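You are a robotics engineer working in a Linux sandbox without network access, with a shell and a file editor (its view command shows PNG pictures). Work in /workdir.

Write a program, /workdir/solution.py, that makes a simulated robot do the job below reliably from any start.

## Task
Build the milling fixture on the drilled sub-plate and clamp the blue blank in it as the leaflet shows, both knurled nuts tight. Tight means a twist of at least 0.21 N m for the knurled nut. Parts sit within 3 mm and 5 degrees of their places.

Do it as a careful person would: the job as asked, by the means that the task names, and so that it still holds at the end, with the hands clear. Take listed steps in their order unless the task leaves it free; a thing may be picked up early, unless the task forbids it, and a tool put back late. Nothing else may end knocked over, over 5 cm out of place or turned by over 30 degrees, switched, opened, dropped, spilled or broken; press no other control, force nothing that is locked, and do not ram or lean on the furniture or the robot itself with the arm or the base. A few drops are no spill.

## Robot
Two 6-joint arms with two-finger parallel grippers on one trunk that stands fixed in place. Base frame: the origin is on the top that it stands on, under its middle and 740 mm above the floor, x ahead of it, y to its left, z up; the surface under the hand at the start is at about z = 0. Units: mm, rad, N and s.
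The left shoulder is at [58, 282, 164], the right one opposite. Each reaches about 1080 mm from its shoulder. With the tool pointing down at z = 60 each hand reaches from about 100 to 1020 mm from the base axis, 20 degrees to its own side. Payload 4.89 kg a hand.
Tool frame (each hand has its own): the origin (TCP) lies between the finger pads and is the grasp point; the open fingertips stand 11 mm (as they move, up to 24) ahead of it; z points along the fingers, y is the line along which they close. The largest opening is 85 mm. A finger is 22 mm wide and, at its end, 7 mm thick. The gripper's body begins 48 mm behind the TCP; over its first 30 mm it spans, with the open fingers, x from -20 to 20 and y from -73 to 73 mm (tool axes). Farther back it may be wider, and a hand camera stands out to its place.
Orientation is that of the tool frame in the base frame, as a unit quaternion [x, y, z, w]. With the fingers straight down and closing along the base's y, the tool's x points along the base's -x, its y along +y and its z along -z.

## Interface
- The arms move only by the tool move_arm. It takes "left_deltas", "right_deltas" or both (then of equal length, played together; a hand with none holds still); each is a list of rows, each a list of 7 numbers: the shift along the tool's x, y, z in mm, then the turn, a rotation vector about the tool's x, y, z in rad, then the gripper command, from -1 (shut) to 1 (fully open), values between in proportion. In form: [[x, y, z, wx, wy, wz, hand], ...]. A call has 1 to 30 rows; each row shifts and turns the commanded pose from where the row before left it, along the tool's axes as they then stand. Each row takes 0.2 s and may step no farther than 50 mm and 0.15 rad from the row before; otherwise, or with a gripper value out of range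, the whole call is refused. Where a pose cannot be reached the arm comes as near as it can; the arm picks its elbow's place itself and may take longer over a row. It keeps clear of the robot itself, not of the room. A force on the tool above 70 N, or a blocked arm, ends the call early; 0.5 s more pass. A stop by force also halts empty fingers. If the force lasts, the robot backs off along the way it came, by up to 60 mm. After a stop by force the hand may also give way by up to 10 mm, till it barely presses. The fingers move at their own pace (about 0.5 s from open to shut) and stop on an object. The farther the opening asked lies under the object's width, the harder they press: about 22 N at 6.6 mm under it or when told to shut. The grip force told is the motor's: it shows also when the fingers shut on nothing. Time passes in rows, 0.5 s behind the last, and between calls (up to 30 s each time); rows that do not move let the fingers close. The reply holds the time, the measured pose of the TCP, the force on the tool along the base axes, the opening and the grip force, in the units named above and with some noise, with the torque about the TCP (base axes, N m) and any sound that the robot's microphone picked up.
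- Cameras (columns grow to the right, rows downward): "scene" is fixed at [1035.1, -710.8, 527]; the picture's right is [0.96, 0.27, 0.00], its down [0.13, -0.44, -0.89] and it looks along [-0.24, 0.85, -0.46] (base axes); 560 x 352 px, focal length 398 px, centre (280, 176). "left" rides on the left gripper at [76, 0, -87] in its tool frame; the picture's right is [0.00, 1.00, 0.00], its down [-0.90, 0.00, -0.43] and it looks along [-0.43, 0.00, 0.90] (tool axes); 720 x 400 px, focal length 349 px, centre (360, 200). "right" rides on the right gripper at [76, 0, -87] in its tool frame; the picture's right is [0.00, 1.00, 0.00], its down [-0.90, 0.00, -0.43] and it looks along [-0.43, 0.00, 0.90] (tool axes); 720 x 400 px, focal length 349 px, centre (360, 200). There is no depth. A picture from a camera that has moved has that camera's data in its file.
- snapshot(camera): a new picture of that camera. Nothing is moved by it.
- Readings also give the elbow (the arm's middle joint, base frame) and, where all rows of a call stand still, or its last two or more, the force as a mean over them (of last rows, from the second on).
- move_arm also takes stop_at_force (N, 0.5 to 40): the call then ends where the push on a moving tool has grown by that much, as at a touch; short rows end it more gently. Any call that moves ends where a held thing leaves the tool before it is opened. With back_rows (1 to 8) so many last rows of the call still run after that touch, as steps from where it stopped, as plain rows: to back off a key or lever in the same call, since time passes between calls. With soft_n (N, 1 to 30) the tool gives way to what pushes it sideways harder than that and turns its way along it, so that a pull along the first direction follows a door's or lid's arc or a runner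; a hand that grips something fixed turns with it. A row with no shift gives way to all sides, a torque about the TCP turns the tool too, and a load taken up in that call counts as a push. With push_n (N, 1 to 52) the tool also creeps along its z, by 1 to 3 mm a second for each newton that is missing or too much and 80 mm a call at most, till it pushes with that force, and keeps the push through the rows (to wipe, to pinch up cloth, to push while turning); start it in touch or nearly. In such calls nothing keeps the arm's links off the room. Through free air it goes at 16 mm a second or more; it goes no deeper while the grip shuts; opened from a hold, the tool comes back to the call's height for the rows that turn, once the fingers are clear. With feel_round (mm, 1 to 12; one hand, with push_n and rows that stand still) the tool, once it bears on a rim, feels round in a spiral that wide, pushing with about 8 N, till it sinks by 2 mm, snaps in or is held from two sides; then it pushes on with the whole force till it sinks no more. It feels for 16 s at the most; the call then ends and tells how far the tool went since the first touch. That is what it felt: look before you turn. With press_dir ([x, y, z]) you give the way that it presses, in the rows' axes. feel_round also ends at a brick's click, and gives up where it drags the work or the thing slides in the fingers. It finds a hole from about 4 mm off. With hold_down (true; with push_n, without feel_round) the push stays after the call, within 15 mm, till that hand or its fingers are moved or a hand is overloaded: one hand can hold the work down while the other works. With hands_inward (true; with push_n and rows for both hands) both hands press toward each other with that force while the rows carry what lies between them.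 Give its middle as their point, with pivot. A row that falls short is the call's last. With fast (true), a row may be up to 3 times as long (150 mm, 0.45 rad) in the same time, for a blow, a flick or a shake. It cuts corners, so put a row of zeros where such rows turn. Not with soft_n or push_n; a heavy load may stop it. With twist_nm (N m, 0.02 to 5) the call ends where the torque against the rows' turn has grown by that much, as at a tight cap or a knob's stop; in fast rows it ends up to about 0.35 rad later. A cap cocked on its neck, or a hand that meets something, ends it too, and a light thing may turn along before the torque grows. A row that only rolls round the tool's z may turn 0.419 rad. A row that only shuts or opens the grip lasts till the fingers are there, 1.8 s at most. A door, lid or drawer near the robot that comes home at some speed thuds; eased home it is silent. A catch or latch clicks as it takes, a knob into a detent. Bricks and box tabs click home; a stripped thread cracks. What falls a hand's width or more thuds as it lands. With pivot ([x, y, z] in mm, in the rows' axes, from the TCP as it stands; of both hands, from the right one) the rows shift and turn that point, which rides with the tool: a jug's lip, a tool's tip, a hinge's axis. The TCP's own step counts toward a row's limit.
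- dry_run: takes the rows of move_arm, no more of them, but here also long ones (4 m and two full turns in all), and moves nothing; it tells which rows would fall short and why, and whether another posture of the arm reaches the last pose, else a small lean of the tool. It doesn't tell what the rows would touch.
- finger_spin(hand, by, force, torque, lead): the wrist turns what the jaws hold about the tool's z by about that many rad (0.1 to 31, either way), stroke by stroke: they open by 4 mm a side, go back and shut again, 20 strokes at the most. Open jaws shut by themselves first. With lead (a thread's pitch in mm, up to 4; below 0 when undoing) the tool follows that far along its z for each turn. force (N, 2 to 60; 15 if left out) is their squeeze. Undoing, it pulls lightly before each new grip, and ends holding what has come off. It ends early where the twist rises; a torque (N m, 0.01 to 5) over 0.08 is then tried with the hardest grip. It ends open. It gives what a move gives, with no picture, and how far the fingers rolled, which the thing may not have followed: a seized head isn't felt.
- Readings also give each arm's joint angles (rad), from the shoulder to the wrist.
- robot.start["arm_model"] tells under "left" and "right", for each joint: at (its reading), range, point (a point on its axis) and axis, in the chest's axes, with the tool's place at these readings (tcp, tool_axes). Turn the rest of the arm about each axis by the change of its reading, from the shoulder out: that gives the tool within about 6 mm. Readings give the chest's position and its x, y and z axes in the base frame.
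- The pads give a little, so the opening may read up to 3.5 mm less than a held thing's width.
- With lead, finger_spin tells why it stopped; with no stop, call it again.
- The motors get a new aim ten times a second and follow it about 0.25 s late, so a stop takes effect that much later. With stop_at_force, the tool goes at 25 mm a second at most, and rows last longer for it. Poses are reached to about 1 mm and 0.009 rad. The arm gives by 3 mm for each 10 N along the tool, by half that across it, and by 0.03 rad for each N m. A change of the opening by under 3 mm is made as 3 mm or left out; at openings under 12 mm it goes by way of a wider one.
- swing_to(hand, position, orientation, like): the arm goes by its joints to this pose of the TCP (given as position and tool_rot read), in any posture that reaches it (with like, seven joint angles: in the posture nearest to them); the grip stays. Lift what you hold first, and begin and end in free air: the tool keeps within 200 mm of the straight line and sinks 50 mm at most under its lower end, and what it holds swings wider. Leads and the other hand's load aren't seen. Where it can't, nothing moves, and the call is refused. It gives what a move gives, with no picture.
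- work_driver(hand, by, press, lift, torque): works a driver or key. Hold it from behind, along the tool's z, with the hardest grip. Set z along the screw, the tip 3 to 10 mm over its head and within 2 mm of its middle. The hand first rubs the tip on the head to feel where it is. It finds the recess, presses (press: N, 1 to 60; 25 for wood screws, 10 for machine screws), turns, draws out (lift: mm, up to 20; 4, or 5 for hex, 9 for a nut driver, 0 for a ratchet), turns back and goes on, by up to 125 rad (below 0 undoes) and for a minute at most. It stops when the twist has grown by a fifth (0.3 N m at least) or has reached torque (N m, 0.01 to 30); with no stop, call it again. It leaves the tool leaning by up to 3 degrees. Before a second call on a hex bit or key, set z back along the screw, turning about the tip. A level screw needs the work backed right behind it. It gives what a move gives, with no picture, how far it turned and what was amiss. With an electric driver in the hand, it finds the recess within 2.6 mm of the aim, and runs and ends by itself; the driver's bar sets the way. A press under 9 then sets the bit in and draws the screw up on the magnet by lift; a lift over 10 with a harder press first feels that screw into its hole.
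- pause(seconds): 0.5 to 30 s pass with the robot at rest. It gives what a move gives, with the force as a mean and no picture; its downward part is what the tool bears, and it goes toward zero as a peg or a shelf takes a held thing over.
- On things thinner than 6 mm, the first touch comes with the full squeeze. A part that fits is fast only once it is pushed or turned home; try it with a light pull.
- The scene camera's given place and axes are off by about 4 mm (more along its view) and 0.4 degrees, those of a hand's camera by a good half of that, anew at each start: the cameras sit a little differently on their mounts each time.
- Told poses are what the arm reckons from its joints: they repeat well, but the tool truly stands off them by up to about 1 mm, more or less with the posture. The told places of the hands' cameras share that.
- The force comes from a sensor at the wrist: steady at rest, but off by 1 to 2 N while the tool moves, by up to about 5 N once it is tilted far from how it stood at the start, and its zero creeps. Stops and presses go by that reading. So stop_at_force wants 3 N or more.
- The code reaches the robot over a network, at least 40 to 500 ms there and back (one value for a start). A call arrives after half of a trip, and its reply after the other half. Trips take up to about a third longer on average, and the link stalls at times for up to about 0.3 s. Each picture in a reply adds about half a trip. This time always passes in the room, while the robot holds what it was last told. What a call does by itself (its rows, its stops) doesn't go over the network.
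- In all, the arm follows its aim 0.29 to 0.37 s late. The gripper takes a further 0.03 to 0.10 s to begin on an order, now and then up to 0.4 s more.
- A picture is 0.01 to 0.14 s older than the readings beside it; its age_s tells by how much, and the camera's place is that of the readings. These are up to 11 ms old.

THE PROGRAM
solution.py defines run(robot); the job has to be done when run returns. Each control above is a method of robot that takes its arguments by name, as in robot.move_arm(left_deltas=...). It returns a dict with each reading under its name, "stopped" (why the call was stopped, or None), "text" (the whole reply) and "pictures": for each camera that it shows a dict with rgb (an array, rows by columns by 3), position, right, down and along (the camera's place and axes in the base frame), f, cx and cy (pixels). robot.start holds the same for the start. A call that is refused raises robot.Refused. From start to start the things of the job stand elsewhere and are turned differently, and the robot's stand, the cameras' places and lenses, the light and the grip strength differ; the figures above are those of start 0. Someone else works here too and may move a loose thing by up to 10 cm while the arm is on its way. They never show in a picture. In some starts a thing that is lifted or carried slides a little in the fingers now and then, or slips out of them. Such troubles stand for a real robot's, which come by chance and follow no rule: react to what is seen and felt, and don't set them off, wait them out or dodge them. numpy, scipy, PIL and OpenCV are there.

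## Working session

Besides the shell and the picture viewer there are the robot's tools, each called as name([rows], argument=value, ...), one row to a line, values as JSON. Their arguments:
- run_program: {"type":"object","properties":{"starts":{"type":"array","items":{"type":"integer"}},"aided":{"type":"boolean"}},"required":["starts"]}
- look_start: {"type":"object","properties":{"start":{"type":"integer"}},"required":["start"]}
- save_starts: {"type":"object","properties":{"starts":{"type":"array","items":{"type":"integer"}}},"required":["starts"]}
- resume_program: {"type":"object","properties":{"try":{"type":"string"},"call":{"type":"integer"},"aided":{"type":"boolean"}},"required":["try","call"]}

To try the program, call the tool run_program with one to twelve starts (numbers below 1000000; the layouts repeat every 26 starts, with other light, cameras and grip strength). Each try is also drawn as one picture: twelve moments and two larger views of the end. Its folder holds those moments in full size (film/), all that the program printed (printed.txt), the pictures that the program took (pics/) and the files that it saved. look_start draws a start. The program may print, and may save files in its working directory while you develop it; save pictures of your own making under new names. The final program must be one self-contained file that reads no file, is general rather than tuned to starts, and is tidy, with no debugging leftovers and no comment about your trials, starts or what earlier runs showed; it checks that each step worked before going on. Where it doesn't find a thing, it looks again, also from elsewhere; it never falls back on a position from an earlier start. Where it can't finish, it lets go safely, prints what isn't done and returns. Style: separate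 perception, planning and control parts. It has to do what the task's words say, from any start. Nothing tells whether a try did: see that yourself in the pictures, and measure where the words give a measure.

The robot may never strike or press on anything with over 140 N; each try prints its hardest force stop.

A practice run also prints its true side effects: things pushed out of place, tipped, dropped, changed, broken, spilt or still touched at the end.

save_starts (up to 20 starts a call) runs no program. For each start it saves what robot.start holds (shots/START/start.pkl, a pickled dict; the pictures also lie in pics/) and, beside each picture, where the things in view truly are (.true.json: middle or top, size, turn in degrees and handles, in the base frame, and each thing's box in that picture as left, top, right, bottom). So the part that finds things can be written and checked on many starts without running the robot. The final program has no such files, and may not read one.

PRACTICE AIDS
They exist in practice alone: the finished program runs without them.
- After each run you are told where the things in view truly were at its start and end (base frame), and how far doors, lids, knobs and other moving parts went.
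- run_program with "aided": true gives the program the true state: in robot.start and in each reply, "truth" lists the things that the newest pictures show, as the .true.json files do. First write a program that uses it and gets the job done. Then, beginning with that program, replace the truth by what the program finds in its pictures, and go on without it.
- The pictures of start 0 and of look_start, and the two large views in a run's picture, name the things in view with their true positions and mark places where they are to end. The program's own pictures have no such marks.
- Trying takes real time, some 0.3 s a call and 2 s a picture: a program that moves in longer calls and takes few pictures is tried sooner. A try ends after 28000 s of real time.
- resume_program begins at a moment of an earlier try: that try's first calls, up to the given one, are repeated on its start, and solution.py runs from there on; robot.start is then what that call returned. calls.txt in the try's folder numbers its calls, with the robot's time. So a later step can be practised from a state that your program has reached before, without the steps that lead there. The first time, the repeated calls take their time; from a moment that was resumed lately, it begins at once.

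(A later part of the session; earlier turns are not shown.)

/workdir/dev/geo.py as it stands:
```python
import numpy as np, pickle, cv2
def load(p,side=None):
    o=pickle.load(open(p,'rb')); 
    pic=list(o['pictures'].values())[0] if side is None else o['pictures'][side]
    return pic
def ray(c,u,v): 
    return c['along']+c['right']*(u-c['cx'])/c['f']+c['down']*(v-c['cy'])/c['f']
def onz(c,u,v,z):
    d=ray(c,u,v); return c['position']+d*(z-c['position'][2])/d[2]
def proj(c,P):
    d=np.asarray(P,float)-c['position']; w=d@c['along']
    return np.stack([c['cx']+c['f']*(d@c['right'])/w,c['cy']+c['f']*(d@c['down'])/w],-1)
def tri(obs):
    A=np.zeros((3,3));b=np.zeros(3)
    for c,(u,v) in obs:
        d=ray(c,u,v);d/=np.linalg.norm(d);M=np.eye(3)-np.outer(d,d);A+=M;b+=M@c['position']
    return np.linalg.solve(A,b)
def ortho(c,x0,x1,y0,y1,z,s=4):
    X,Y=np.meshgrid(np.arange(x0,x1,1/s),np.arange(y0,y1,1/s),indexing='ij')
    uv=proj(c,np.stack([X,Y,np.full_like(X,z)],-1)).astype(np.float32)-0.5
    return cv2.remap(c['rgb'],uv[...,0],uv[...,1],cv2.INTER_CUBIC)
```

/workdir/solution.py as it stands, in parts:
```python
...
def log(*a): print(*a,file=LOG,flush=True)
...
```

```bash
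cd /workdir; d=$(ls -d runs/* | tail -1); echo $d; cut -c1-250 $d/log.txt
cat > dev/t5.py <<E
import sys; sys.path.insert(0,'dev')
from geo import *; from kin import *
st=pickle.load(open('shots/6/start.pkl','rb')); K=Kin(st,'left')
d='$d/'
def spheres(o):
    q=np.array(o['left_joint angles'])[K.idx]; p,R,P,A=K.fk(q); n=-A[1] if A[1][1]>0 else A[1]
    S=P[1]; E=P[2]; W1=P[3]; W2=P[4]; W3=P[5]; out=[]
    def cap(a,b,r,k=6): out.extend([(a+(b-a)*t,r) for t in np.linspace(0,1,k)])
    cap(S,E+131*n,50); cap(E+20*n,E+140*n,55,3); cap(E,W1,38); cap(W1-20*n,W1+120*n,40,3); cap(W3,W3+R[:,2]*100,40,3)
    return out
W=np.zeros((1200,1440,3),np.uint8)
for i in range(6):
    c=load(d+f'a{i}.pkl'); im=c['rgb'].copy(); o=pickle.load(open(d+('L' if i<4 else 'L2' if i==4 else 'L3')+'.pkl','rb'))
    if i<3:
      for p,r in spheres(o):
        v=p-c['position']; dist=np.linalg.norm(v); v/=dist; a=np.cross(v,[0,0,1]); a/=np.linalg.norm(a); b=np.cross(v,a); t=np.linspace(0,6.29,40)[:,None]
        if v@c['along']>0.3: cv2.polylines(im,[proj(c,p+r/np.sqrt(1-(r/dist)**2)*(a*np.cos(t)+b*np.sin(t))).astype(np.int32)],True,(255,0,0))
    else:
      p=np.array(o['left_position']); R=Rot.from_quat(o['left_tool_rot']).as_matrix()
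      im=np.clip((im/255.)**0.55*255,0,255).astype(np.uint8)
      if i>3:
        for a in range(-80,101,20):
          for z in range(-140,41,20): cv2.circle(im,tuple(proj(c,p+R@np.array([a if i==5 else 0,a if i==4 else 0,z])).astype(int)),1 if a and z else 2,(255,0,0),-1)
    W[(i//2)*400:(i//2+1)*400,(i%2)*720:(i%2+1)*720]=im
cv2.imwrite('pics/m.png',W[...,::-1])
E
python3 dev/t5.py
```

```text
runs/012_start6
l go [780. 400. 250.]  -> [780.3 399.9 249.7] e [-2. -3. -2.] f [-0.6 -0.1 -0.6] tq [ 0.01 -0.1   0.01] gap 85.1 0.1 t 4.8
r go [500.   -34.56 524.32]  -> [500.3 -35.1 524.1] e [-7.  3.  3.] f [-1.4 -2.2 -1.9] tq [ 0.45 -0.12 -0.14] gap 85.1 0.1 t 12.1
r go [450.    97.   787.27]  -> [470.9  43.7 679.5] e [246.  -4.  -1.] f [-0.8 -1.4 -0.9] tq [ 0.27 -0.1  -0.05] gap 85.1 0.1 t 14.6 right hand out of reach, approached as far as the arm can: row 5 (row 5: joint 3 at its end (1 is at the shoulder); s
r go [750.   165.33 443.38]  -> [771.5 194.2 363.7] e [246.   2.  -4.] f [-1.1 -2.7 -1.7] tq [ 0.46 -0.1  -0.13] gap 85.1 0.1 t 18.2
l go [780. 400. 250.]  -> [780.1 400.1 249.7] e [-2. -3. -2.] f [-0.8 -0.9 -0.5] tq [ 0.11 -0.12  0.06] gap 20.5 0.1 t 20.6
l go [780. 400. 250.]  -> [780.2 399.7 249.7] e [-0. -3.  0.] f [ 0.1 -0.1  0.5] tq [0.02 0.03 0.  ] gap 20.5 0.0 t 24.9
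r go [780.   264.37 383.7 ]  -> [789.2 259.5 343.9] e [287.  -1.  -0.] f [-1.5 -3.  -1.8] tq [ 0.48 -0.13 -0.16] gap 85.1 0.0 t 26.5 right hand out of reach, approached as far as the arm can: row 2 (row 2: joint 3 at its end (1 is at the shoulder); s
l go [780. 400. 250.]  -> [780.1 399.7 249.8] e [-4. -2.  2.] f [-0.6  0.  -0.2] tq [-0.01 -0.08  0.  ] gap 20.5 0.0 t 30.7
```

View /workdir/pics/m.png

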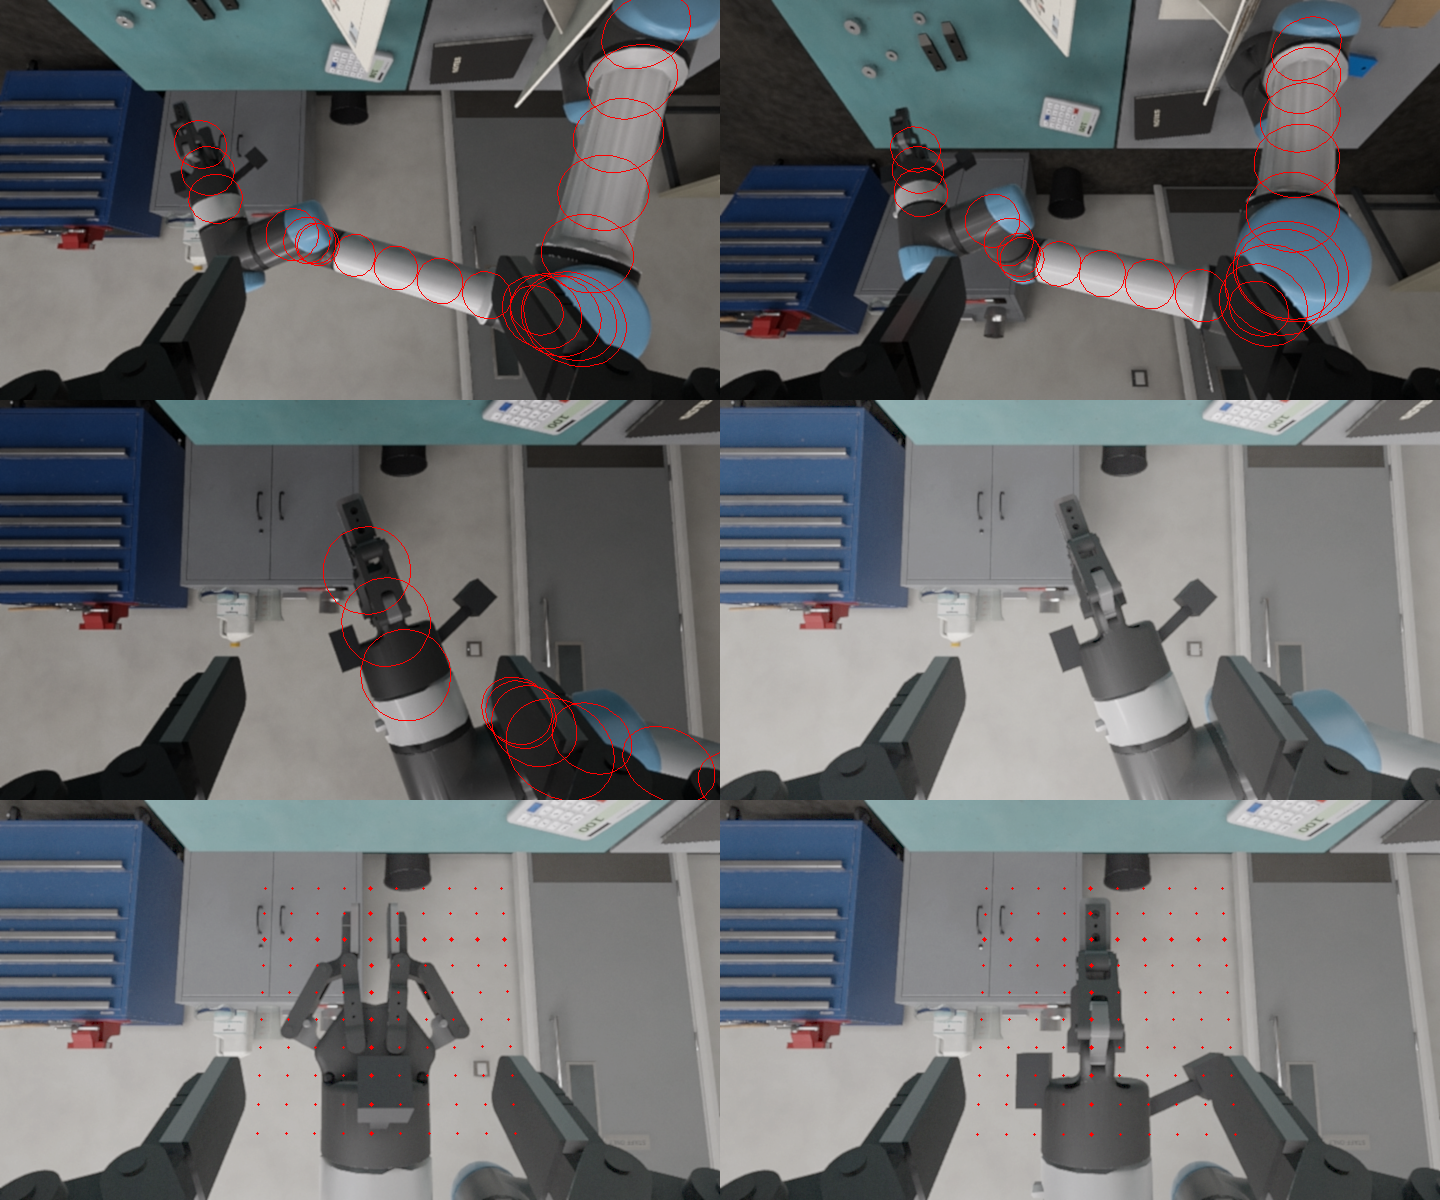

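```bash
mkdir -p /workdir/src && cd /workdir
cat > src/a_geometry.py <<'E'
"""Builds the milling fixture on the sub-plate and clamps the blank in it.

The file has five parts: geometry (shapes of the parts), perception (finding them in the hand
cameras' pictures), planning (reach and clearance), control (guarded motions) and the job itself.
Lengths are in mm, angles in rad, forces in N; poses are 4 x 4 matrices in the base frame.
"""
import itertools
from dataclasses import dataclass, field

import cv2
import numpy as np
from scipy.spatial import ConvexHull
from scipy.spatial.transform import Rotation

# ======================================================================================
# Geometry
# ======================================================================================

UP = np.array([0.0, 0.0, 1.0])
TOOL_DOWN = np.diag([-1.0, 1.0, -1.0])
deg = np.radians


def unit(v):
    return v / np.maximum(np.linalg.norm(v, axis=-1, keepdims=True), 1e-9)


def wrap(angle):
    return (angle + np.pi) % (2 * np.pi) - np.pi


def turn(vector):
    return Rotation.from_rotvec(np.asarray(vector, float)).as_matrix()


def turn_vector(matrix):
    return Rotation.from_matrix(matrix).as_rotvec()


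def pose(position=(0, 0, 0), rotation=None):
    result = np.eye(4)
    result[:3, 3] = position
    if rotation is not None:
        result[:3, :3] = rotation
    return result


def flat_pose(x, y, z=0.0, yaw=0.0):
    return pose((x, y, z), turn((0, 0, yaw)))


def shifted(frame, shift):
    """The pose moved along the base axes."""
    return pose(frame[:3, 3] + shift, frame[:3, :3])


def inverse(frame):
    return pose(-frame[:3, :3].T @ frame[:3, 3], frame[:3, :3].T)


def apply(frame, points):
    return np.asarray(points, float) @ frame[:3, :3].T + frame[:3, 3]


def yaw_of(frame):
    return np.arctan2(frame[1, 0], frame[0, 0])


def apart(a, b):
    """Horizontal distance of two poses."""
    return float(np.linalg.norm(a[:2, 3] - b[:2, 3]))


def align(a, b):
    """The smallest rotation that takes direction a to direction b."""
    axis = np.cross(a, b)
    return turn(unit(axis) * np.arctan2(np.linalg.norm(axis), a @ b))


class Round:
    """An upright cylinder or cone, from radius r at z0 to r_top at z1."""

    def __init__(self, r, z0, z1, r_top=None, at=(0.0, 0.0), rims=(True, True)):
        self.r, self.z0, self.z1 = r, z0, z1
        self.r_top = r if r_top is None else r_top
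        self.at, self.rims = np.array(at, float), rims
        self.corners = np.array([(at[0] + a * r, at[1] + b * r, z)
                                 for a in (-1, 1) for b in (-1, 1) for z in (z0, z1)])

    def distance(self, points):
        side = np.linalg.norm(points[..., :2] - self.at, axis=-1) - max(self.r, self.r_top)
        end = np.maximum(self.z0 - points[..., 2], points[..., 2] - self.z1)
        return np.hypot(np.maximum(side, 0), np.maximum(end, 0)) + np.minimum(np.maximum(side, end), 0)

    def hides(self, eye, points, grow):
        ray, start = points - eye, eye[:2] - self.at
        a, b = (ray[:, :2] ** 2).sum(1) + 1e-9, ray[:, :2] @ start
        square = b * b - a * (start @ start - (min(self.r, self.r_top) + grow) ** 2)
        root = np.sqrt(np.maximum(square, 0))
        ends = (np.array([[self.z0 - grow], [self.z1 + grow]]) - eye[2]) / (ray[:, 2] + 1e-9)
        enter = np.maximum((-b - root) / a, ends.min(0))
        leave = np.minimum((-b + root) / a, ends.max(0))
        return (square > 0) & (np.maximum(enter, 0) < np.minimum(leave, 1))

    def edges(self, eye, step):
        found = [circle(*self.at, z, r, step)
                 for z, r, drawn in zip((self.z0, self.z1), (self.r, self.r_top), self.rims) if drawn]
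        toward = eye[:2] - self.at
        spread = np.arccos(min(1.0, self.r / max(np.linalg.norm(toward), 1e-6)))
        for sign in (-1, 1):
            angle = np.arctan2(toward[1], toward[0]) + sign * spread
            way = np.array([np.cos(angle), np.sin(angle)])
            found.append(segment((*(self.at + way * self.r), self.z0),
                                 (*(self.at + way * self.r_top), self.z1), step))
        return found


class Block:
    """The convex hull of some corners."""

    BEVELS = unit(np.array([v for v in itertools.product((-2, -1, 0, 1, 2), repeat=3)
                            if max(map(abs, v)) == 2], float))

    def __init__(self, corners, drawn=True):
        self.corners = np.array(corners, float)
        hull = ConvexHull(self.corners)
        self.faces = np.unique(hull.equations.round(6), axis=0)
        self.normals = np.vstack([self.faces[:, :3], self.BEVELS])
        self.support = (self.corners @ self.normals.T).max(0)
        on_face = np.abs(self.corners @ self.faces[:, :3].T + self.faces[:, 3]) < 0.01
        pairs = itertools.combinations(range(len(self.corners)), 2) if drawn else ()
        self.lines = [self.corners[[i, j]] for i, j in pairs if (on_face[i] & on_face[j]).sum() >= 2]

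    def distance(self, points):
        return (points @ self.normals.T - self.support).max(-1)

    def hides(self, eye, points, grow):
        height = self.faces[:, :3] @ eye + self.faces[:, 3] - grow
        rate = (points - eye) @ self.faces[:, :3].T + 1e-9
        crossing = -height / rate
        enter = np.where(rate < 0, crossing, 0).max(1)
        leave = np.where(rate > 0, crossing, 1).min(1)
        return np.maximum(enter, 0) < np.minimum(leave, 1)

    def edges(self, eye, step):
        return [segment(a, b, step) for a, b in self.lines]


def box(half_x, half_y, z0, z1, drawn=True):
    return Block(list(itertools.product((-half_x, half_x), (-half_y, half_y), (z0, z1))), drawn)


def circle(x, y, z, r, step):
    angle = np.linspace(0, 2 * np.pi, max(16, int(2 * np.pi * r / step)), endpoint=False)
    cos, sin, zero = np.cos(angle), np.sin(angle), np.zeros_like(angle)
    return np.stack([x + r * cos, y + r * sin, z + zero, -sin, cos, zero], 1)


def segment(a, b, step):
    a, b = np.array(a, float), np.array(b, float)
    count = int(np.clip(np.linalg.norm(b - a) / step, 1, 40))
    share = (np.arange(count)[:, None] + 0.5) / count
    return np.hstack([a + share * (b - a), np.tile(unit(b - a), (count, 1))])


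class Shape:
    """Convex solids, with the rims of holes as (x, y, z, radius)."""

    def __init__(self, solids, holes=(), step=1.5):
        self.solids, self.holes, self.step = solids, holes, step
        corners = np.vstack([solid.corners for solid in solids])
        self.low, self.high = corners.min(0), corners.max(0)
        self.middle = (self.low + self.high) / 2
        self.radius = np.linalg.norm(self.high - self.low) / 2

    def distance(self, points):
        return np.min([solid.distance(points) for solid in self.solids], axis=0)

    def hides(self, eye, points, grow):
        return np.any([solid.hides(eye, points, grow) for solid in self.solids], axis=0)

    def outline(self, eye):
        """Points and tangents (n x 6) of the edges that show from the eye."""
        edges = [edge for solid in self.solids for edge in solid.edges(eye, self.step)]
        edges = np.vstack(edges + [circle(*hole, 1.5) for hole in self.holes])
        return edges[~self.hides(eye, edges[:, :3] + 1.5 * unit(eye - edges[:, :3]), -0.25)]


# The sub-plate's frame: origin on the table, x along its length toward the single rest button.
PLATE_TOP, STUD_TOP, RACK_TOP, SHANK = 24.0, 90.0, 18.0, 12.0
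BUTTON_HOLES = [(58.0, 0.0), (-58.0, 16.0), (-58.0, -16.0)]
PIN_HOLES = [(24.0, 0.0), (-24.0, 0.0)]
POST_HOLES = [(128.0, 0.0), (-128.0, 0.0)]
STUDS = [(92.0, 0.0), (-92.0, 0.0)]
SCREWS = [(x, y) for x in (-145.0, 145.0) for y in (-47.0, 47.0)]
STRAP_STUD_HOLE, STRAP_HEEL_HOLE = 5.0, -31.0
STAND_TOP = np.array([-57.0, 0.0, 265.0])
STAND_FOOT = np.array([96.5, 0.0, 0.0])
STAND_HALF_WIDTH = 210.0


def peg(*solids):
    """A part whose origin is the shoulder above its shank."""
    return Shape([Round(3.9, -SHANK + 1, 0, rims=(True, False)), *solids])


def across(points, half_width):
    return [(x, sign * half_width, z) for x, z in points for sign in (-1, 1)]


# Loose parts have their origin in the middle of their underside; a strap's nose points along x.
SHAPES = {
    "plate": Shape([box(160, 62, 0, PLATE_TOP)] + [Round(4, PLATE_TOP, STUD_TOP - 3, at=at) for at in STUDS],
                   [(*at, PLATE_TOP - 0.7, 4.5) for at in BUTTON_HOLES + PIN_HOLES + POST_HOLES]
                   + [(*at, PLATE_TOP + 0.2, 6.0) for at in SCREWS], step=4),
    "rack": Shape([box(92, 45, 0, RACK_TOP)], step=4),
    "button": peg(Round(8, 0, 12)),
    "pin": peg(Round(8, 0, 10), Round(5, 10, 24, rims=(True, False)), Round(5, 24, 28, 3.5, rims=(False, True))),
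    "post": peg(Round(10, 0, 36), Round(3, 36, 43)),
    "blank": Shape([box(72, 27, 0, 24)], [(*at, 23.5, 5.7) for at in PIN_HOLES], step=3),
    "strap": Shape([Block(across([(-43, 0), (-43, 12), (23, 0), (23, 12)], 13) + across([(43, 0), (43, 5)], 9))],
                   [(STRAP_STUD_HOLE, 0, 11.7, 5.5), (STRAP_HEEL_HOLE, 0, 11.7, 4.5)], step=2),
    "washer": Shape([Round(11.5, 0, 8)], [(0, 0, 7.7, 4.7)]),
    "nut": Shape([Round(15, 0, 18)], [(0, 0, 17.7, 4.2)]),
    "stand": Shape([Block(across([(96.5, 0), (-57, 265), (-59.5, 263.5), (93, 0)], STAND_HALF_WIDTH)),
                    box(96.5, STAND_HALF_WIDTH, 0, 3),
                    Block(across([(90, 0), (-90, 0), (-40, 228)], 135), drawn=False)], step=10),
}
PEGS = ("button", "pin", "post")
WIDTHS = {"button": 16.0, "pin": 16.0, "post": 20.0, "blank": 54.0, "strap": 26.0, "washer": 23.0, "nut": 30.0}


@dataclass(eq=False)
class Body:
    """A thing in the room, where it was last seen."""
    kind: str
    pose: np.ndarray
    shape: Shape = field(default=None, repr=False)

    def __post_init__(self):
        self.shape = self.shape or SHAPES[self.kind]

    def distance(self, points):
        return self.shape.distance(apply(inverse(self.pose), points))


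def fingertip(gap):
    """How far the fingertips stand ahead of the TCP; the linkage carries them forward as they shut."""
    return np.sqrt(57.5 ** 2 - (gap / 2 - 5.7) ** 2) - 33.0


def finger_spheres(gap):
    """Both fingers as spheres (x, y, z, radius) in the tool frame."""
    half, tip = gap / 2, fingertip(gap)
    one = [(x, half + y, tip, 0) for x in (-11, 0, 11) for y in (0, 7)]
    one += [(x, half + 3.7, tip - z, 3.7) for x in (-7.4, -2.5, 2.5, 7.4) for z in (3.7, 9, 15, 21, 27, 33)]
    one += [(x, half + 7, tip - z, 6.5) for x in (-4.5, 4.5) for z in (12, 20, 28, 36)]
    one += [(x, half + 24, tip - 50, 10) for x in (-5, 5)]
    for share in (0.0, 0.3, 0.6):
        one += [(x, (half + 9) * (1 - share) + 13 * share, (tip - 46) * (1 - share) - 78 * share, 9)
                for x in (-11, 0, 11)]
    for share in (0.35, 0.7, 1.0):
        one.append((0, (half + 24) * (1 - share) + (55 + gap / 12) * share,
                    (tip - 50) * (1 - share) - (63 + gap / 3.6) * share, 14))
    one = np.array(one, float)
    return np.vstack([one, one * (1, -1, 1, 1)])


PALM_SPHERES = np.array([(0, -24, -74, 22), (0, 24, -74, 22), (0, 0, -68, 21), (0, 0, -120, 46),
                         (0, 0, -160, 44), (0, 0, -200, 44), (0, 0, -245, 48), (0, 0, -270, 44),
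                         (80, -9, -92, 21), (80, 9, -92, 21), (55, 0, -108, 12),
                         (-46, -10, -98, 24), (-46, 10, -98, 24)], float)
E
cat > src/b_perception.py <<'E'


# ======================================================================================
# Perception
# ======================================================================================

class View:
    """One picture, with its camera's pose (x right, y down, z along) and the hand that took it."""

    def __init__(self, picture, mount_error=np.eye(4), tool=None, gap=85.0):
        axes = np.stack([picture["right"], picture["down"], picture["along"]], 1)
        self.told = pose(picture["position"], Rotation.from_matrix(axes).as_matrix())
        self.camera = self.told @ mount_error
        self.f, self.centre = picture["f"], np.array([picture["cx"], picture["cy"]]) - 0.5
        self.rgb = cv2.GaussianBlur(picture["rgb"].astype(np.float32), (0, 0), 0.7)
        self.size = np.array(self.rgb.shape[1::-1])
        self.tool, self.gap = tool, gap

    @property
    def eye(self):
        return self.camera[:3, 3]

    def pixels(self, local):
        """Pixels of points given in the camera's frame."""
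        return self.centre + self.f * local[..., :2] / np.maximum(local[..., 2:], 1.0)

    def project(self, points):
        return self.pixels(apply(inverse(self.camera), points))

    def on_level(self, pixels, z):
        """Where the rays through these pixels meet a level plane."""
        flat = (np.asarray(pixels, float) - self.centre) / self.f
        rays = np.concatenate([flat, np.ones_like(flat[..., :1])], -1) @ self.camera[:3, :3].T
        return self.eye + rays * ((z - self.eye[2]) / np.minimum(rays[..., 2:], -1e-3))

    def sample(self, pixels, image=None):
        pixels = pixels.astype(np.float32)
        return cv2.remap(self.rgb if image is None else image, pixels[..., 0], pixels[..., 1],
                         cv2.INTER_LINEAR, borderMode=cv2.BORDER_REPLICATE)

    def hand_mask(self, margin=1.0):
        """The pixels that the fingers cover."""
        mask = np.zeros(self.rgb.shape[:2], np.uint8)
        if self.tool is not None:
            spheres = finger_spheres(self.gap)
            local = apply(inverse(self.camera) @ self.tool, spheres[:, :3])
            radii = self.f * (spheres[:, 3] + margin) * np.linalg.norm(local, axis=1) / local[:, 2] ** 2
            for (u, v), radius, depth in zip(self.pixels(local), radii, local[:, 2]):
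                if depth > 20:
                    cv2.circle(mask, (round(u), round(v)), round(radius), 1, -1)
        return mask > 0

    def shows(self, points, blockers=()):
        """Which points lie in the picture with neither a finger nor a body before them."""
        pixels = self.project(points)
        clear = np.all((pixels > 3) & (pixels < self.size - 4), axis=1)
        if self.tool is not None:
            spheres = finger_spheres(self.gap)
            centres = apply(self.tool, spheres[:, :3]) - self.eye
            length = np.linalg.norm(points - self.eye, axis=1, keepdims=True)
            along = np.clip(((points - self.eye) / length) @ centres.T, 0, length)
            reach = ((points - self.eye) / length) @ centres.T
            square = (centres ** 2).sum(1) - 2 * along * reach + along ** 2
            clear &= np.all(square > (spheres[:, 3] + 1.3) ** 2, axis=1)
        for body in blockers:
            back = inverse(body.pose)
            lifted = points + 3.0 * unit(self.eye - points)
            clear &= ~body.shape.hides(apply(back, self.eye), apply(back, lifted), 0.4)
        return clear & (points[:, 2] > -3)

    def visible_edges(self, shape, frame, blockers):
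        edges = shape.outline(apply(inverse(frame), self.eye))
        return edges[self.shows(apply(frame, edges[:, :3]), blockers)] if len(edges) else edges

    def edge_pixels(self, edges, to_camera):
        """Pixels of edge points, and the edges' normals in the picture."""
        pixels = self.pixels(apply(to_camera, edges[:, :3]))
        tangents = unit(self.pixels(apply(to_camera, edges[:, :3] + 0.2 * edges[:, 3:])) - pixels)
        return pixels, tangents[:, ::-1] * (1, -1)

    def contrast(self, pixels, normals):
        """How strongly the colour changes along the normals, relative to the brightness there."""
        before, after = self.sample(pixels - 0.8 * normals), self.sample(pixels + 0.8 * normals)
        return np.linalg.norm(after - before, axis=-1) / ((after + before).mean(-1) / 2 + 45)


EDGE_CONTRAST = 0.10


def edge_support(contrast):
    return contrast ** 2 / (contrast ** 2 + EDGE_CONTRAST ** 2)


def nearest_edges(view, pixels, normals, reach):
    """Offset of the best edge within reach along each normal, and how sure that edge is."""
    offsets = np.arange(-reach - 0.5, reach + 0.6, 0.5)
    contrast = view.contrast(pixels[:, None] + offsets[None, :, None] * normals[:, None], normals[:, None])
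    left, middle, right = contrast[:, :-2], contrast[:, 1:-1], contrast[:, 2:]
    merit = np.sqrt(middle) * ((middle >= left) & (middle > right)) * np.exp(-(offsets[1:-1] / reach) ** 2)
    rows, best = np.arange(len(pixels)), merit.argmax(1)
    left, middle, right = left[rows, best], middle[rows, best], right[rows, best]
    fine = 0.25 * (right - left) / np.maximum(2 * middle - left - right, 1e-6)
    return offsets[1:-1][best] + np.clip(fine, -0.5, 0.5), edge_support(middle) * (merit[rows, best] > 0)


def fit_edges(views, edges, to_camera, spread, reaches=(4, 3, 2, 2, 1.5)):
    """Fits parameters, zero at first, so that each view's edges lie on edges of its picture.

    to_camera(parameters, view) places the edges before the camera; spread is the parameters'
    standard deviation before the fit. Returns the parameters and the share of edges matched.
    """
    spread = np.asarray(spread, float)
    values, quality = np.zeros(len(spread)), 0.0
    pairs = [(view, part) for view, part in zip(views, edges) if len(part)]
    for reach in reaches if pairs else ():
        slopes, offsets, weights = [], [], []
        for view, part in pairs:
            pixels, normals = view.edge_pixels(part, to_camera(values, view))
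            offset, weight = nearest_edges(view, pixels, normals, reach)
            moved = [view.pixels(apply(to_camera(values + nudge, view), part[:, :3]))
                     for nudge in np.diag(spread * 0.01)]
            slopes.append(np.stack([((m - pixels) * normals).sum(1) * 100 for m in moved], 1))
            offsets.append(offset)
            weights.append(weight)
        slope, offset, weight = np.vstack(slopes), np.concatenate(offsets), np.concatenate(weights)
        step = np.zeros(len(spread))
        for _ in range(5):
            trust = weight / (1 + ((offset - slope @ step) / (0.35 * reach)) ** 2)
            step = np.linalg.solve((slope.T * trust) @ slope + np.eye(len(spread)),
                                   (slope.T * trust) @ offset - values / spread)
        values = values + step * spread
        quality = float(np.mean(weight * np.exp(-0.5 * ((offset - slope @ step) / 0.8) ** 2)))
    return values, quality


def nudged(frame, values, axes=np.eye(3), about=None):
    """The pose shifted by values[:3] and turned by values[3:], both along the given axes."""
    about = frame[:3, 3] if about is None else about
    rotation = turn(axes @ values[3:])
    return pose(about + axes @ values[:3] + rotation @ (frame[:3, 3] - about), rotation @ frame[:3, :3])


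def best_shift(view, shape, frame, blockers, shifts):
    """The shift (of those given, base axes) that brings a shape's outline best onto edges."""
    edges = view.visible_edges(shape, frame, blockers)
    if len(edges) < 12:
        return frame, 0.0
    edges = edges[::1 + len(edges) // 120]
    _, normals = view.edge_pixels(edges, inverse(view.camera) @ frame)
    pixels = view.project(apply(frame, edges[:, :3])[None] + shifts[:, None])
    scores = edge_support(view.contrast(pixels, normals[None])).mean(1)
    return shifted(frame, shifts[scores.argmax()]), float(scores.max())


def grid(span, step, a=(1, 0, 0), b=(0, 1, 0)):
    ticks = np.arange(-round(span / step), round(span / step) + 1) * step
    return (ticks[:, None, None] * np.array(a) + ticks[None, :, None] * np.array(b)).reshape(-1, 3)


def refine(views, shape, frame, blockers, spread, axes=np.eye(3), about=None, reaches=(4, 3, 2, 2, 1.5)):
    """Fits a pose to the pictures; spread holds the uncertainty of its three shifts and turns."""
    edges = [view.visible_edges(shape, frame, blockers) for view in views]
    if sum(map(len, edges)) < 12:
        return frame, 0.0
    values, quality = fit_edges(views, edges, lambda v, view: inverse(view.camera) @ nudged(frame, v, axes, about),
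                                np.maximum(spread, 1e-6), reaches)
    return nudged(frame, values, axes, about), quality


def locate(view, kind, frame, blockers, span=5.0, yaw_span=0.0):
    """Finds a resting part close to where it is expected. Returns its pose and the fit's quality."""
    shape = SHAPES[kind]
    step = max(0.7, np.linalg.norm(frame[:3, 3] - view.eye) / view.f * 1.3)
    yaws = np.linspace(-yaw_span, yaw_span, 1 + 2 * int(yaw_span / deg(2)))
    tries = [best_shift(view, shape, nudged(frame, np.array([0, 0, 0, 0, 0, yaw])), blockers, grid(span, step))
             for yaw in yaws]
    frame = max(tries, key=lambda found: found[1])[0]
    return refine([view], shape, frame, blockers, (3, 3, 0.1, 0, 0, 0.05 if yaw_span else 0), reaches=(2.5, 2, 1.5))


def dark_spots(view):
    """Pixels of small round spots that are much darker than what surrounds them."""
    grey = view.rgb.mean(2)
    around = cv2.morphologyEx(grey, cv2.MORPH_CLOSE, np.ones((25, 25), np.uint8))
    count, _, stats, centres = cv2.connectedComponentsWithStats((grey < 0.62 * around).astype(np.uint8))
    width, height, area = stats[1:, 2], stats[1:, 3], stats[1:, 4]
    keep = (area > 12) & (area < 500) & (area > 0.55 * width * height) & (np.abs(np.log(width / height)) < 0.6)
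    return centres[1:][keep]


def find_plate(view):
    """The sub-plate's pose from its pattern of holes, or None."""
    pattern = np.array(BUTTON_HOLES + PIN_HOLES + POST_HOLES + SCREWS) @ (1, 1j)
    spots = view.on_level(dark_spots(view), PLATE_TOP)[:, :2] @ (1, 1j)
    best, most = None, 7.0
    for i, j in itertools.permutations(range(len(spots)), 2):
        for m, n in ((3, 6), (4, 5), (0, 4), (5, 6), (7, 10), (8, 9)):
            factor = (spots[j] - spots[i]) / (pattern[n] - pattern[m])
            if abs(abs(factor) - 1) < 0.035:
                origin = spots[i] - factor * pattern[m]
                miss = np.abs(origin + factor * pattern[:, None] - spots).min(1)
                matched = np.exp(-(miss / 4) ** 2).sum()
                if matched > most:
                    best, most = flat_pose(origin.real, origin.imag, 0, np.angle(factor)), matched
    return best


def calibrate(views, plate, blockers):
    """Finds how a hand's camera truly sits on its mount, from several views of the sub-plate.

    Returns that error as a pose in the camera's frame, the plate's pose and the fit's quality.
    """
    shape, spread = SHAPES["plate"], np.array([2.5] * 3 + [0.005] * 3 + [4, 4, 0.05, 1e-4, 1e-4, 0.02])
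    points, pixels = [], []
    for view in views:
        seen = locate(view, "plate", plate, blockers, span=9, yaw_span=deg(2))[0]
        seen = refine([view], shape, seen, blockers, (3, 3, 3, 0.005, 0.005, 0.01), reaches=(4, 4, 3, 2, 1.5))[0]
        points.append(view.visible_edges(shape, seen, blockers))
        pixels.append(view.project(apply(seen, points[-1][:, :3])))

    def to_camera(values, view):
        return inverse(view.told @ nudged(np.eye(4), values[:6])) @ nudged(plate, values[6:])

    def misfit(scaled):
        errors = [view.pixels(apply(to_camera(scaled * spread, view), edges[:, :3])) - wanted
                  for view, edges, wanted in zip(views, points, pixels)]
        return np.concatenate([error.ravel() * 0.3 for error in errors] + [scaled])

    rough = least_squares(misfit, np.zeros(12)).x * spread
    fine, quality = fit_edges(views, points, lambda v, view: to_camera(rough + v, view), spread / 2, (2, 1.5, 1.5))
    return nudged(np.eye(4), (rough + fine)[:6]), nudged(plate, (rough + fine)[6:]), quality
E
sed -i 's/^from scipy.spatial import ConvexHull/from scipy.optimize import least_squares\nfrom scipy.spatial import ConvexHull/' src/a_geometry.py
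cat > dev/lib.py <<'E'
import glob,pickle,json,sys,time
for _f in sorted(glob.glob('/workdir/src/*.py')): exec(compile(open(_f).read(),_f,'exec'))
np.set_printoptions(precision=2,suppress=True,linewidth=200)
MOUNT=pose((76,0,-87),Rotation.from_matrix(np.array([[0,1,0],[-.9026,0,-.4305],[-.4305,0,.9026]]).T).as_matrix())
def getview(path,err=np.eye(4),gap=85.0):
    if path.endswith('.pkl'):
        o=pickle.load(open(path,'rb')); pic=list(o['pictures'].values())[0]
    else:
        pic=json.load(open(path[:-4]+'.json')); pic['rgb']=cv2.imread(path)[...,::-1].copy(); o={}
    v=View(pic,err,None,gap); v.tool=v.told@inverse(MOUNT); v.raw=pic['rgb']; v.truth=o.get('truth'); return v
def overlay(view,items,blockers=(),zoom=4,half=60,centre=None,gamma=0.8):
    c=view.project(apply(items[0][1],SHAPES[items[0][0]].middle)) if centre is None else np.array(centre)
    hw,hh=(half,half) if np.isscalar(half) else half
    M=np.array([[zoom,0,(hw-c[0])*zoom],[0,zoom,(hh-c[1])*zoom]],float)
    im=cv2.warpAffine(((view.raw/255.)**gamma*255).astype(np.uint8),M,(int(2*hw*zoom),int(2*hh*zoom)),flags=cv2.INTER_CUBIC)
    for k,fr in items:
        e=view.visible_edges(SHAPES[k],fr,blockers)
        for p in view.project(apply(fr,e[:,:3]))*zoom+M[:,2]: cv2.circle(im,(round(p[0]),round(p[1])),1 if zoom>=2 else 0,(255,0,255),-1)
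    return im
def sheet(ims,cols,path='/workdir/pics/m.png'):
    h=max(i.shape[0] for i in ims); w=max(i.shape[1] for i in ims); rows=-(-len(ims)//cols)
    W=np.zeros((rows*h,cols*w,3),np.uint8)
    for k,i in enumerate(ims): W[(k//cols)*h:(k//cols)*h+i.shape[0],(k%cols)*w:(k%cols)*w+i.shape[1]]=i
    cv2.imwrite(path,W[...,::-1])
E
cat > dev/t6.py <<'E'
exec(open('/workdir/dev/lib.py').read())
cal={}
for s in (27,28,30,32,33,35,36):
    vs=[getview(f'runs/004_start{s}/s{k}.pkl') for k in (4,5,6,7)]
    t=time.time(); P=find_plate(vs[0]); E,P2,q=calibrate(vs,P,[]); cal[s]=E
    print(s,P[:3,3],np.degrees(yaw_of(P)).round(2),'|',E[:3,3],np.degrees(turn_vector(E[:3,:3])),P2[:3,3],np.degrees(yaw_of(P2)).round(2),round(q,2),round(time.time()-t,1))
    out=[]
    for v in vs:
        v.camera=v.told@E; f,q=refine([v],SHAPES['plate'],P2,[],(2,2,2,0,0,.01)); out+=[f[:3,3]-P2[:3,3]]
    print('     ',*out)
pickle.dump(cal,open('dev/cal.pkl','wb'))
sheet([overlay(vs[1],[('plate',P2)],zoom=3,half=(250,100))],1)
E
python3 dev/t6.py
```

```text
27 [830.83 109.73   0.  ] 90.05 | [-0.65  1.88  6.9 ] [-0.03  0.14 -0.07] [834.58 110.14   0.  ] 90.17 0.71 0.4
      [ 0.04 -0.05  0.13] [ 0.04  0.   -0.08] [-0.03 -0.03  0.15] [-0.01  0.07 -0.04]
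28 [833.48 109.3    0.  ] 89.88 | [-0.68  1.24  2.2 ] [-0.05  0.19 -0.1 ] [835.62 109.95   0.  ] 90.04 0.78 0.3
      [-0.03 -0.11  0.08] [ 0.08  0.06 -0.13] [-0.04 -0.13  0.42] [-0.03 -0.02 -0.15]
30 [835.48 106.54   0.  ] 89.76 | [-0.89  0.44  1.64] [0.01 0.22 0.03] [836.06 107.36   0.  ] 89.79 0.76 0.3
      [ 0.17 -0.04  0.18] [0.06 0.   0.03] [-0.03 -0.01 -0.33] [-0.05  0.17  0.2 ]
32 [834.69 112.3    0.  ] 89.98 | [-1.08 -0.25 -0.64] [-0.03  0.04 -0.19] [834.67 111.28  -0.  ] 90.21 0.72 0.3
      [-0.08 -0.11  0.17] [ 0.23  0.16 -0.37] [-0.04 -0.24  0.26] [-0.11  0.14  0.34]
33 [836.48 114.3    0.  ] 90.08 | [-2.81 -1.25  3.19] [ 0.07 -0.21 -0.03] [835.5 109.8   0. ] 90.06 0.72 0.3
      [-0.07 -0.02  0.18] [ 0.21 -0.04 -0.31] [-0.06 -0.18  0.52] [-0.01  0.11  0.04]
35 [836.68 109.96   0.  ] 90.16 | [ 1.3  -2.79 -1.38] [-0.27 -0.12 -0.02] [835.7  110.39  -0.  ] 90.15 0.79 0.4
      [-0.17  0.02  0.05] [ 0.05  0.01 -0.11] [ 0.05  0.06 -0.34] [-0.01  0.17  0.56]
36 [832.57 109.71   0.  ] 89.65 | [2.12 1.42 0.19] [ 0.   -0.14 -0.08] [834.04 110.71  -0.  ] 89.69 0.86 0.3
      [ 0.07 -0.01 -0.13] [ 0.   -0.09 -0.  ] [-0.11 -0.02  0.44] [ 0.04  0.05 -0.28]
```

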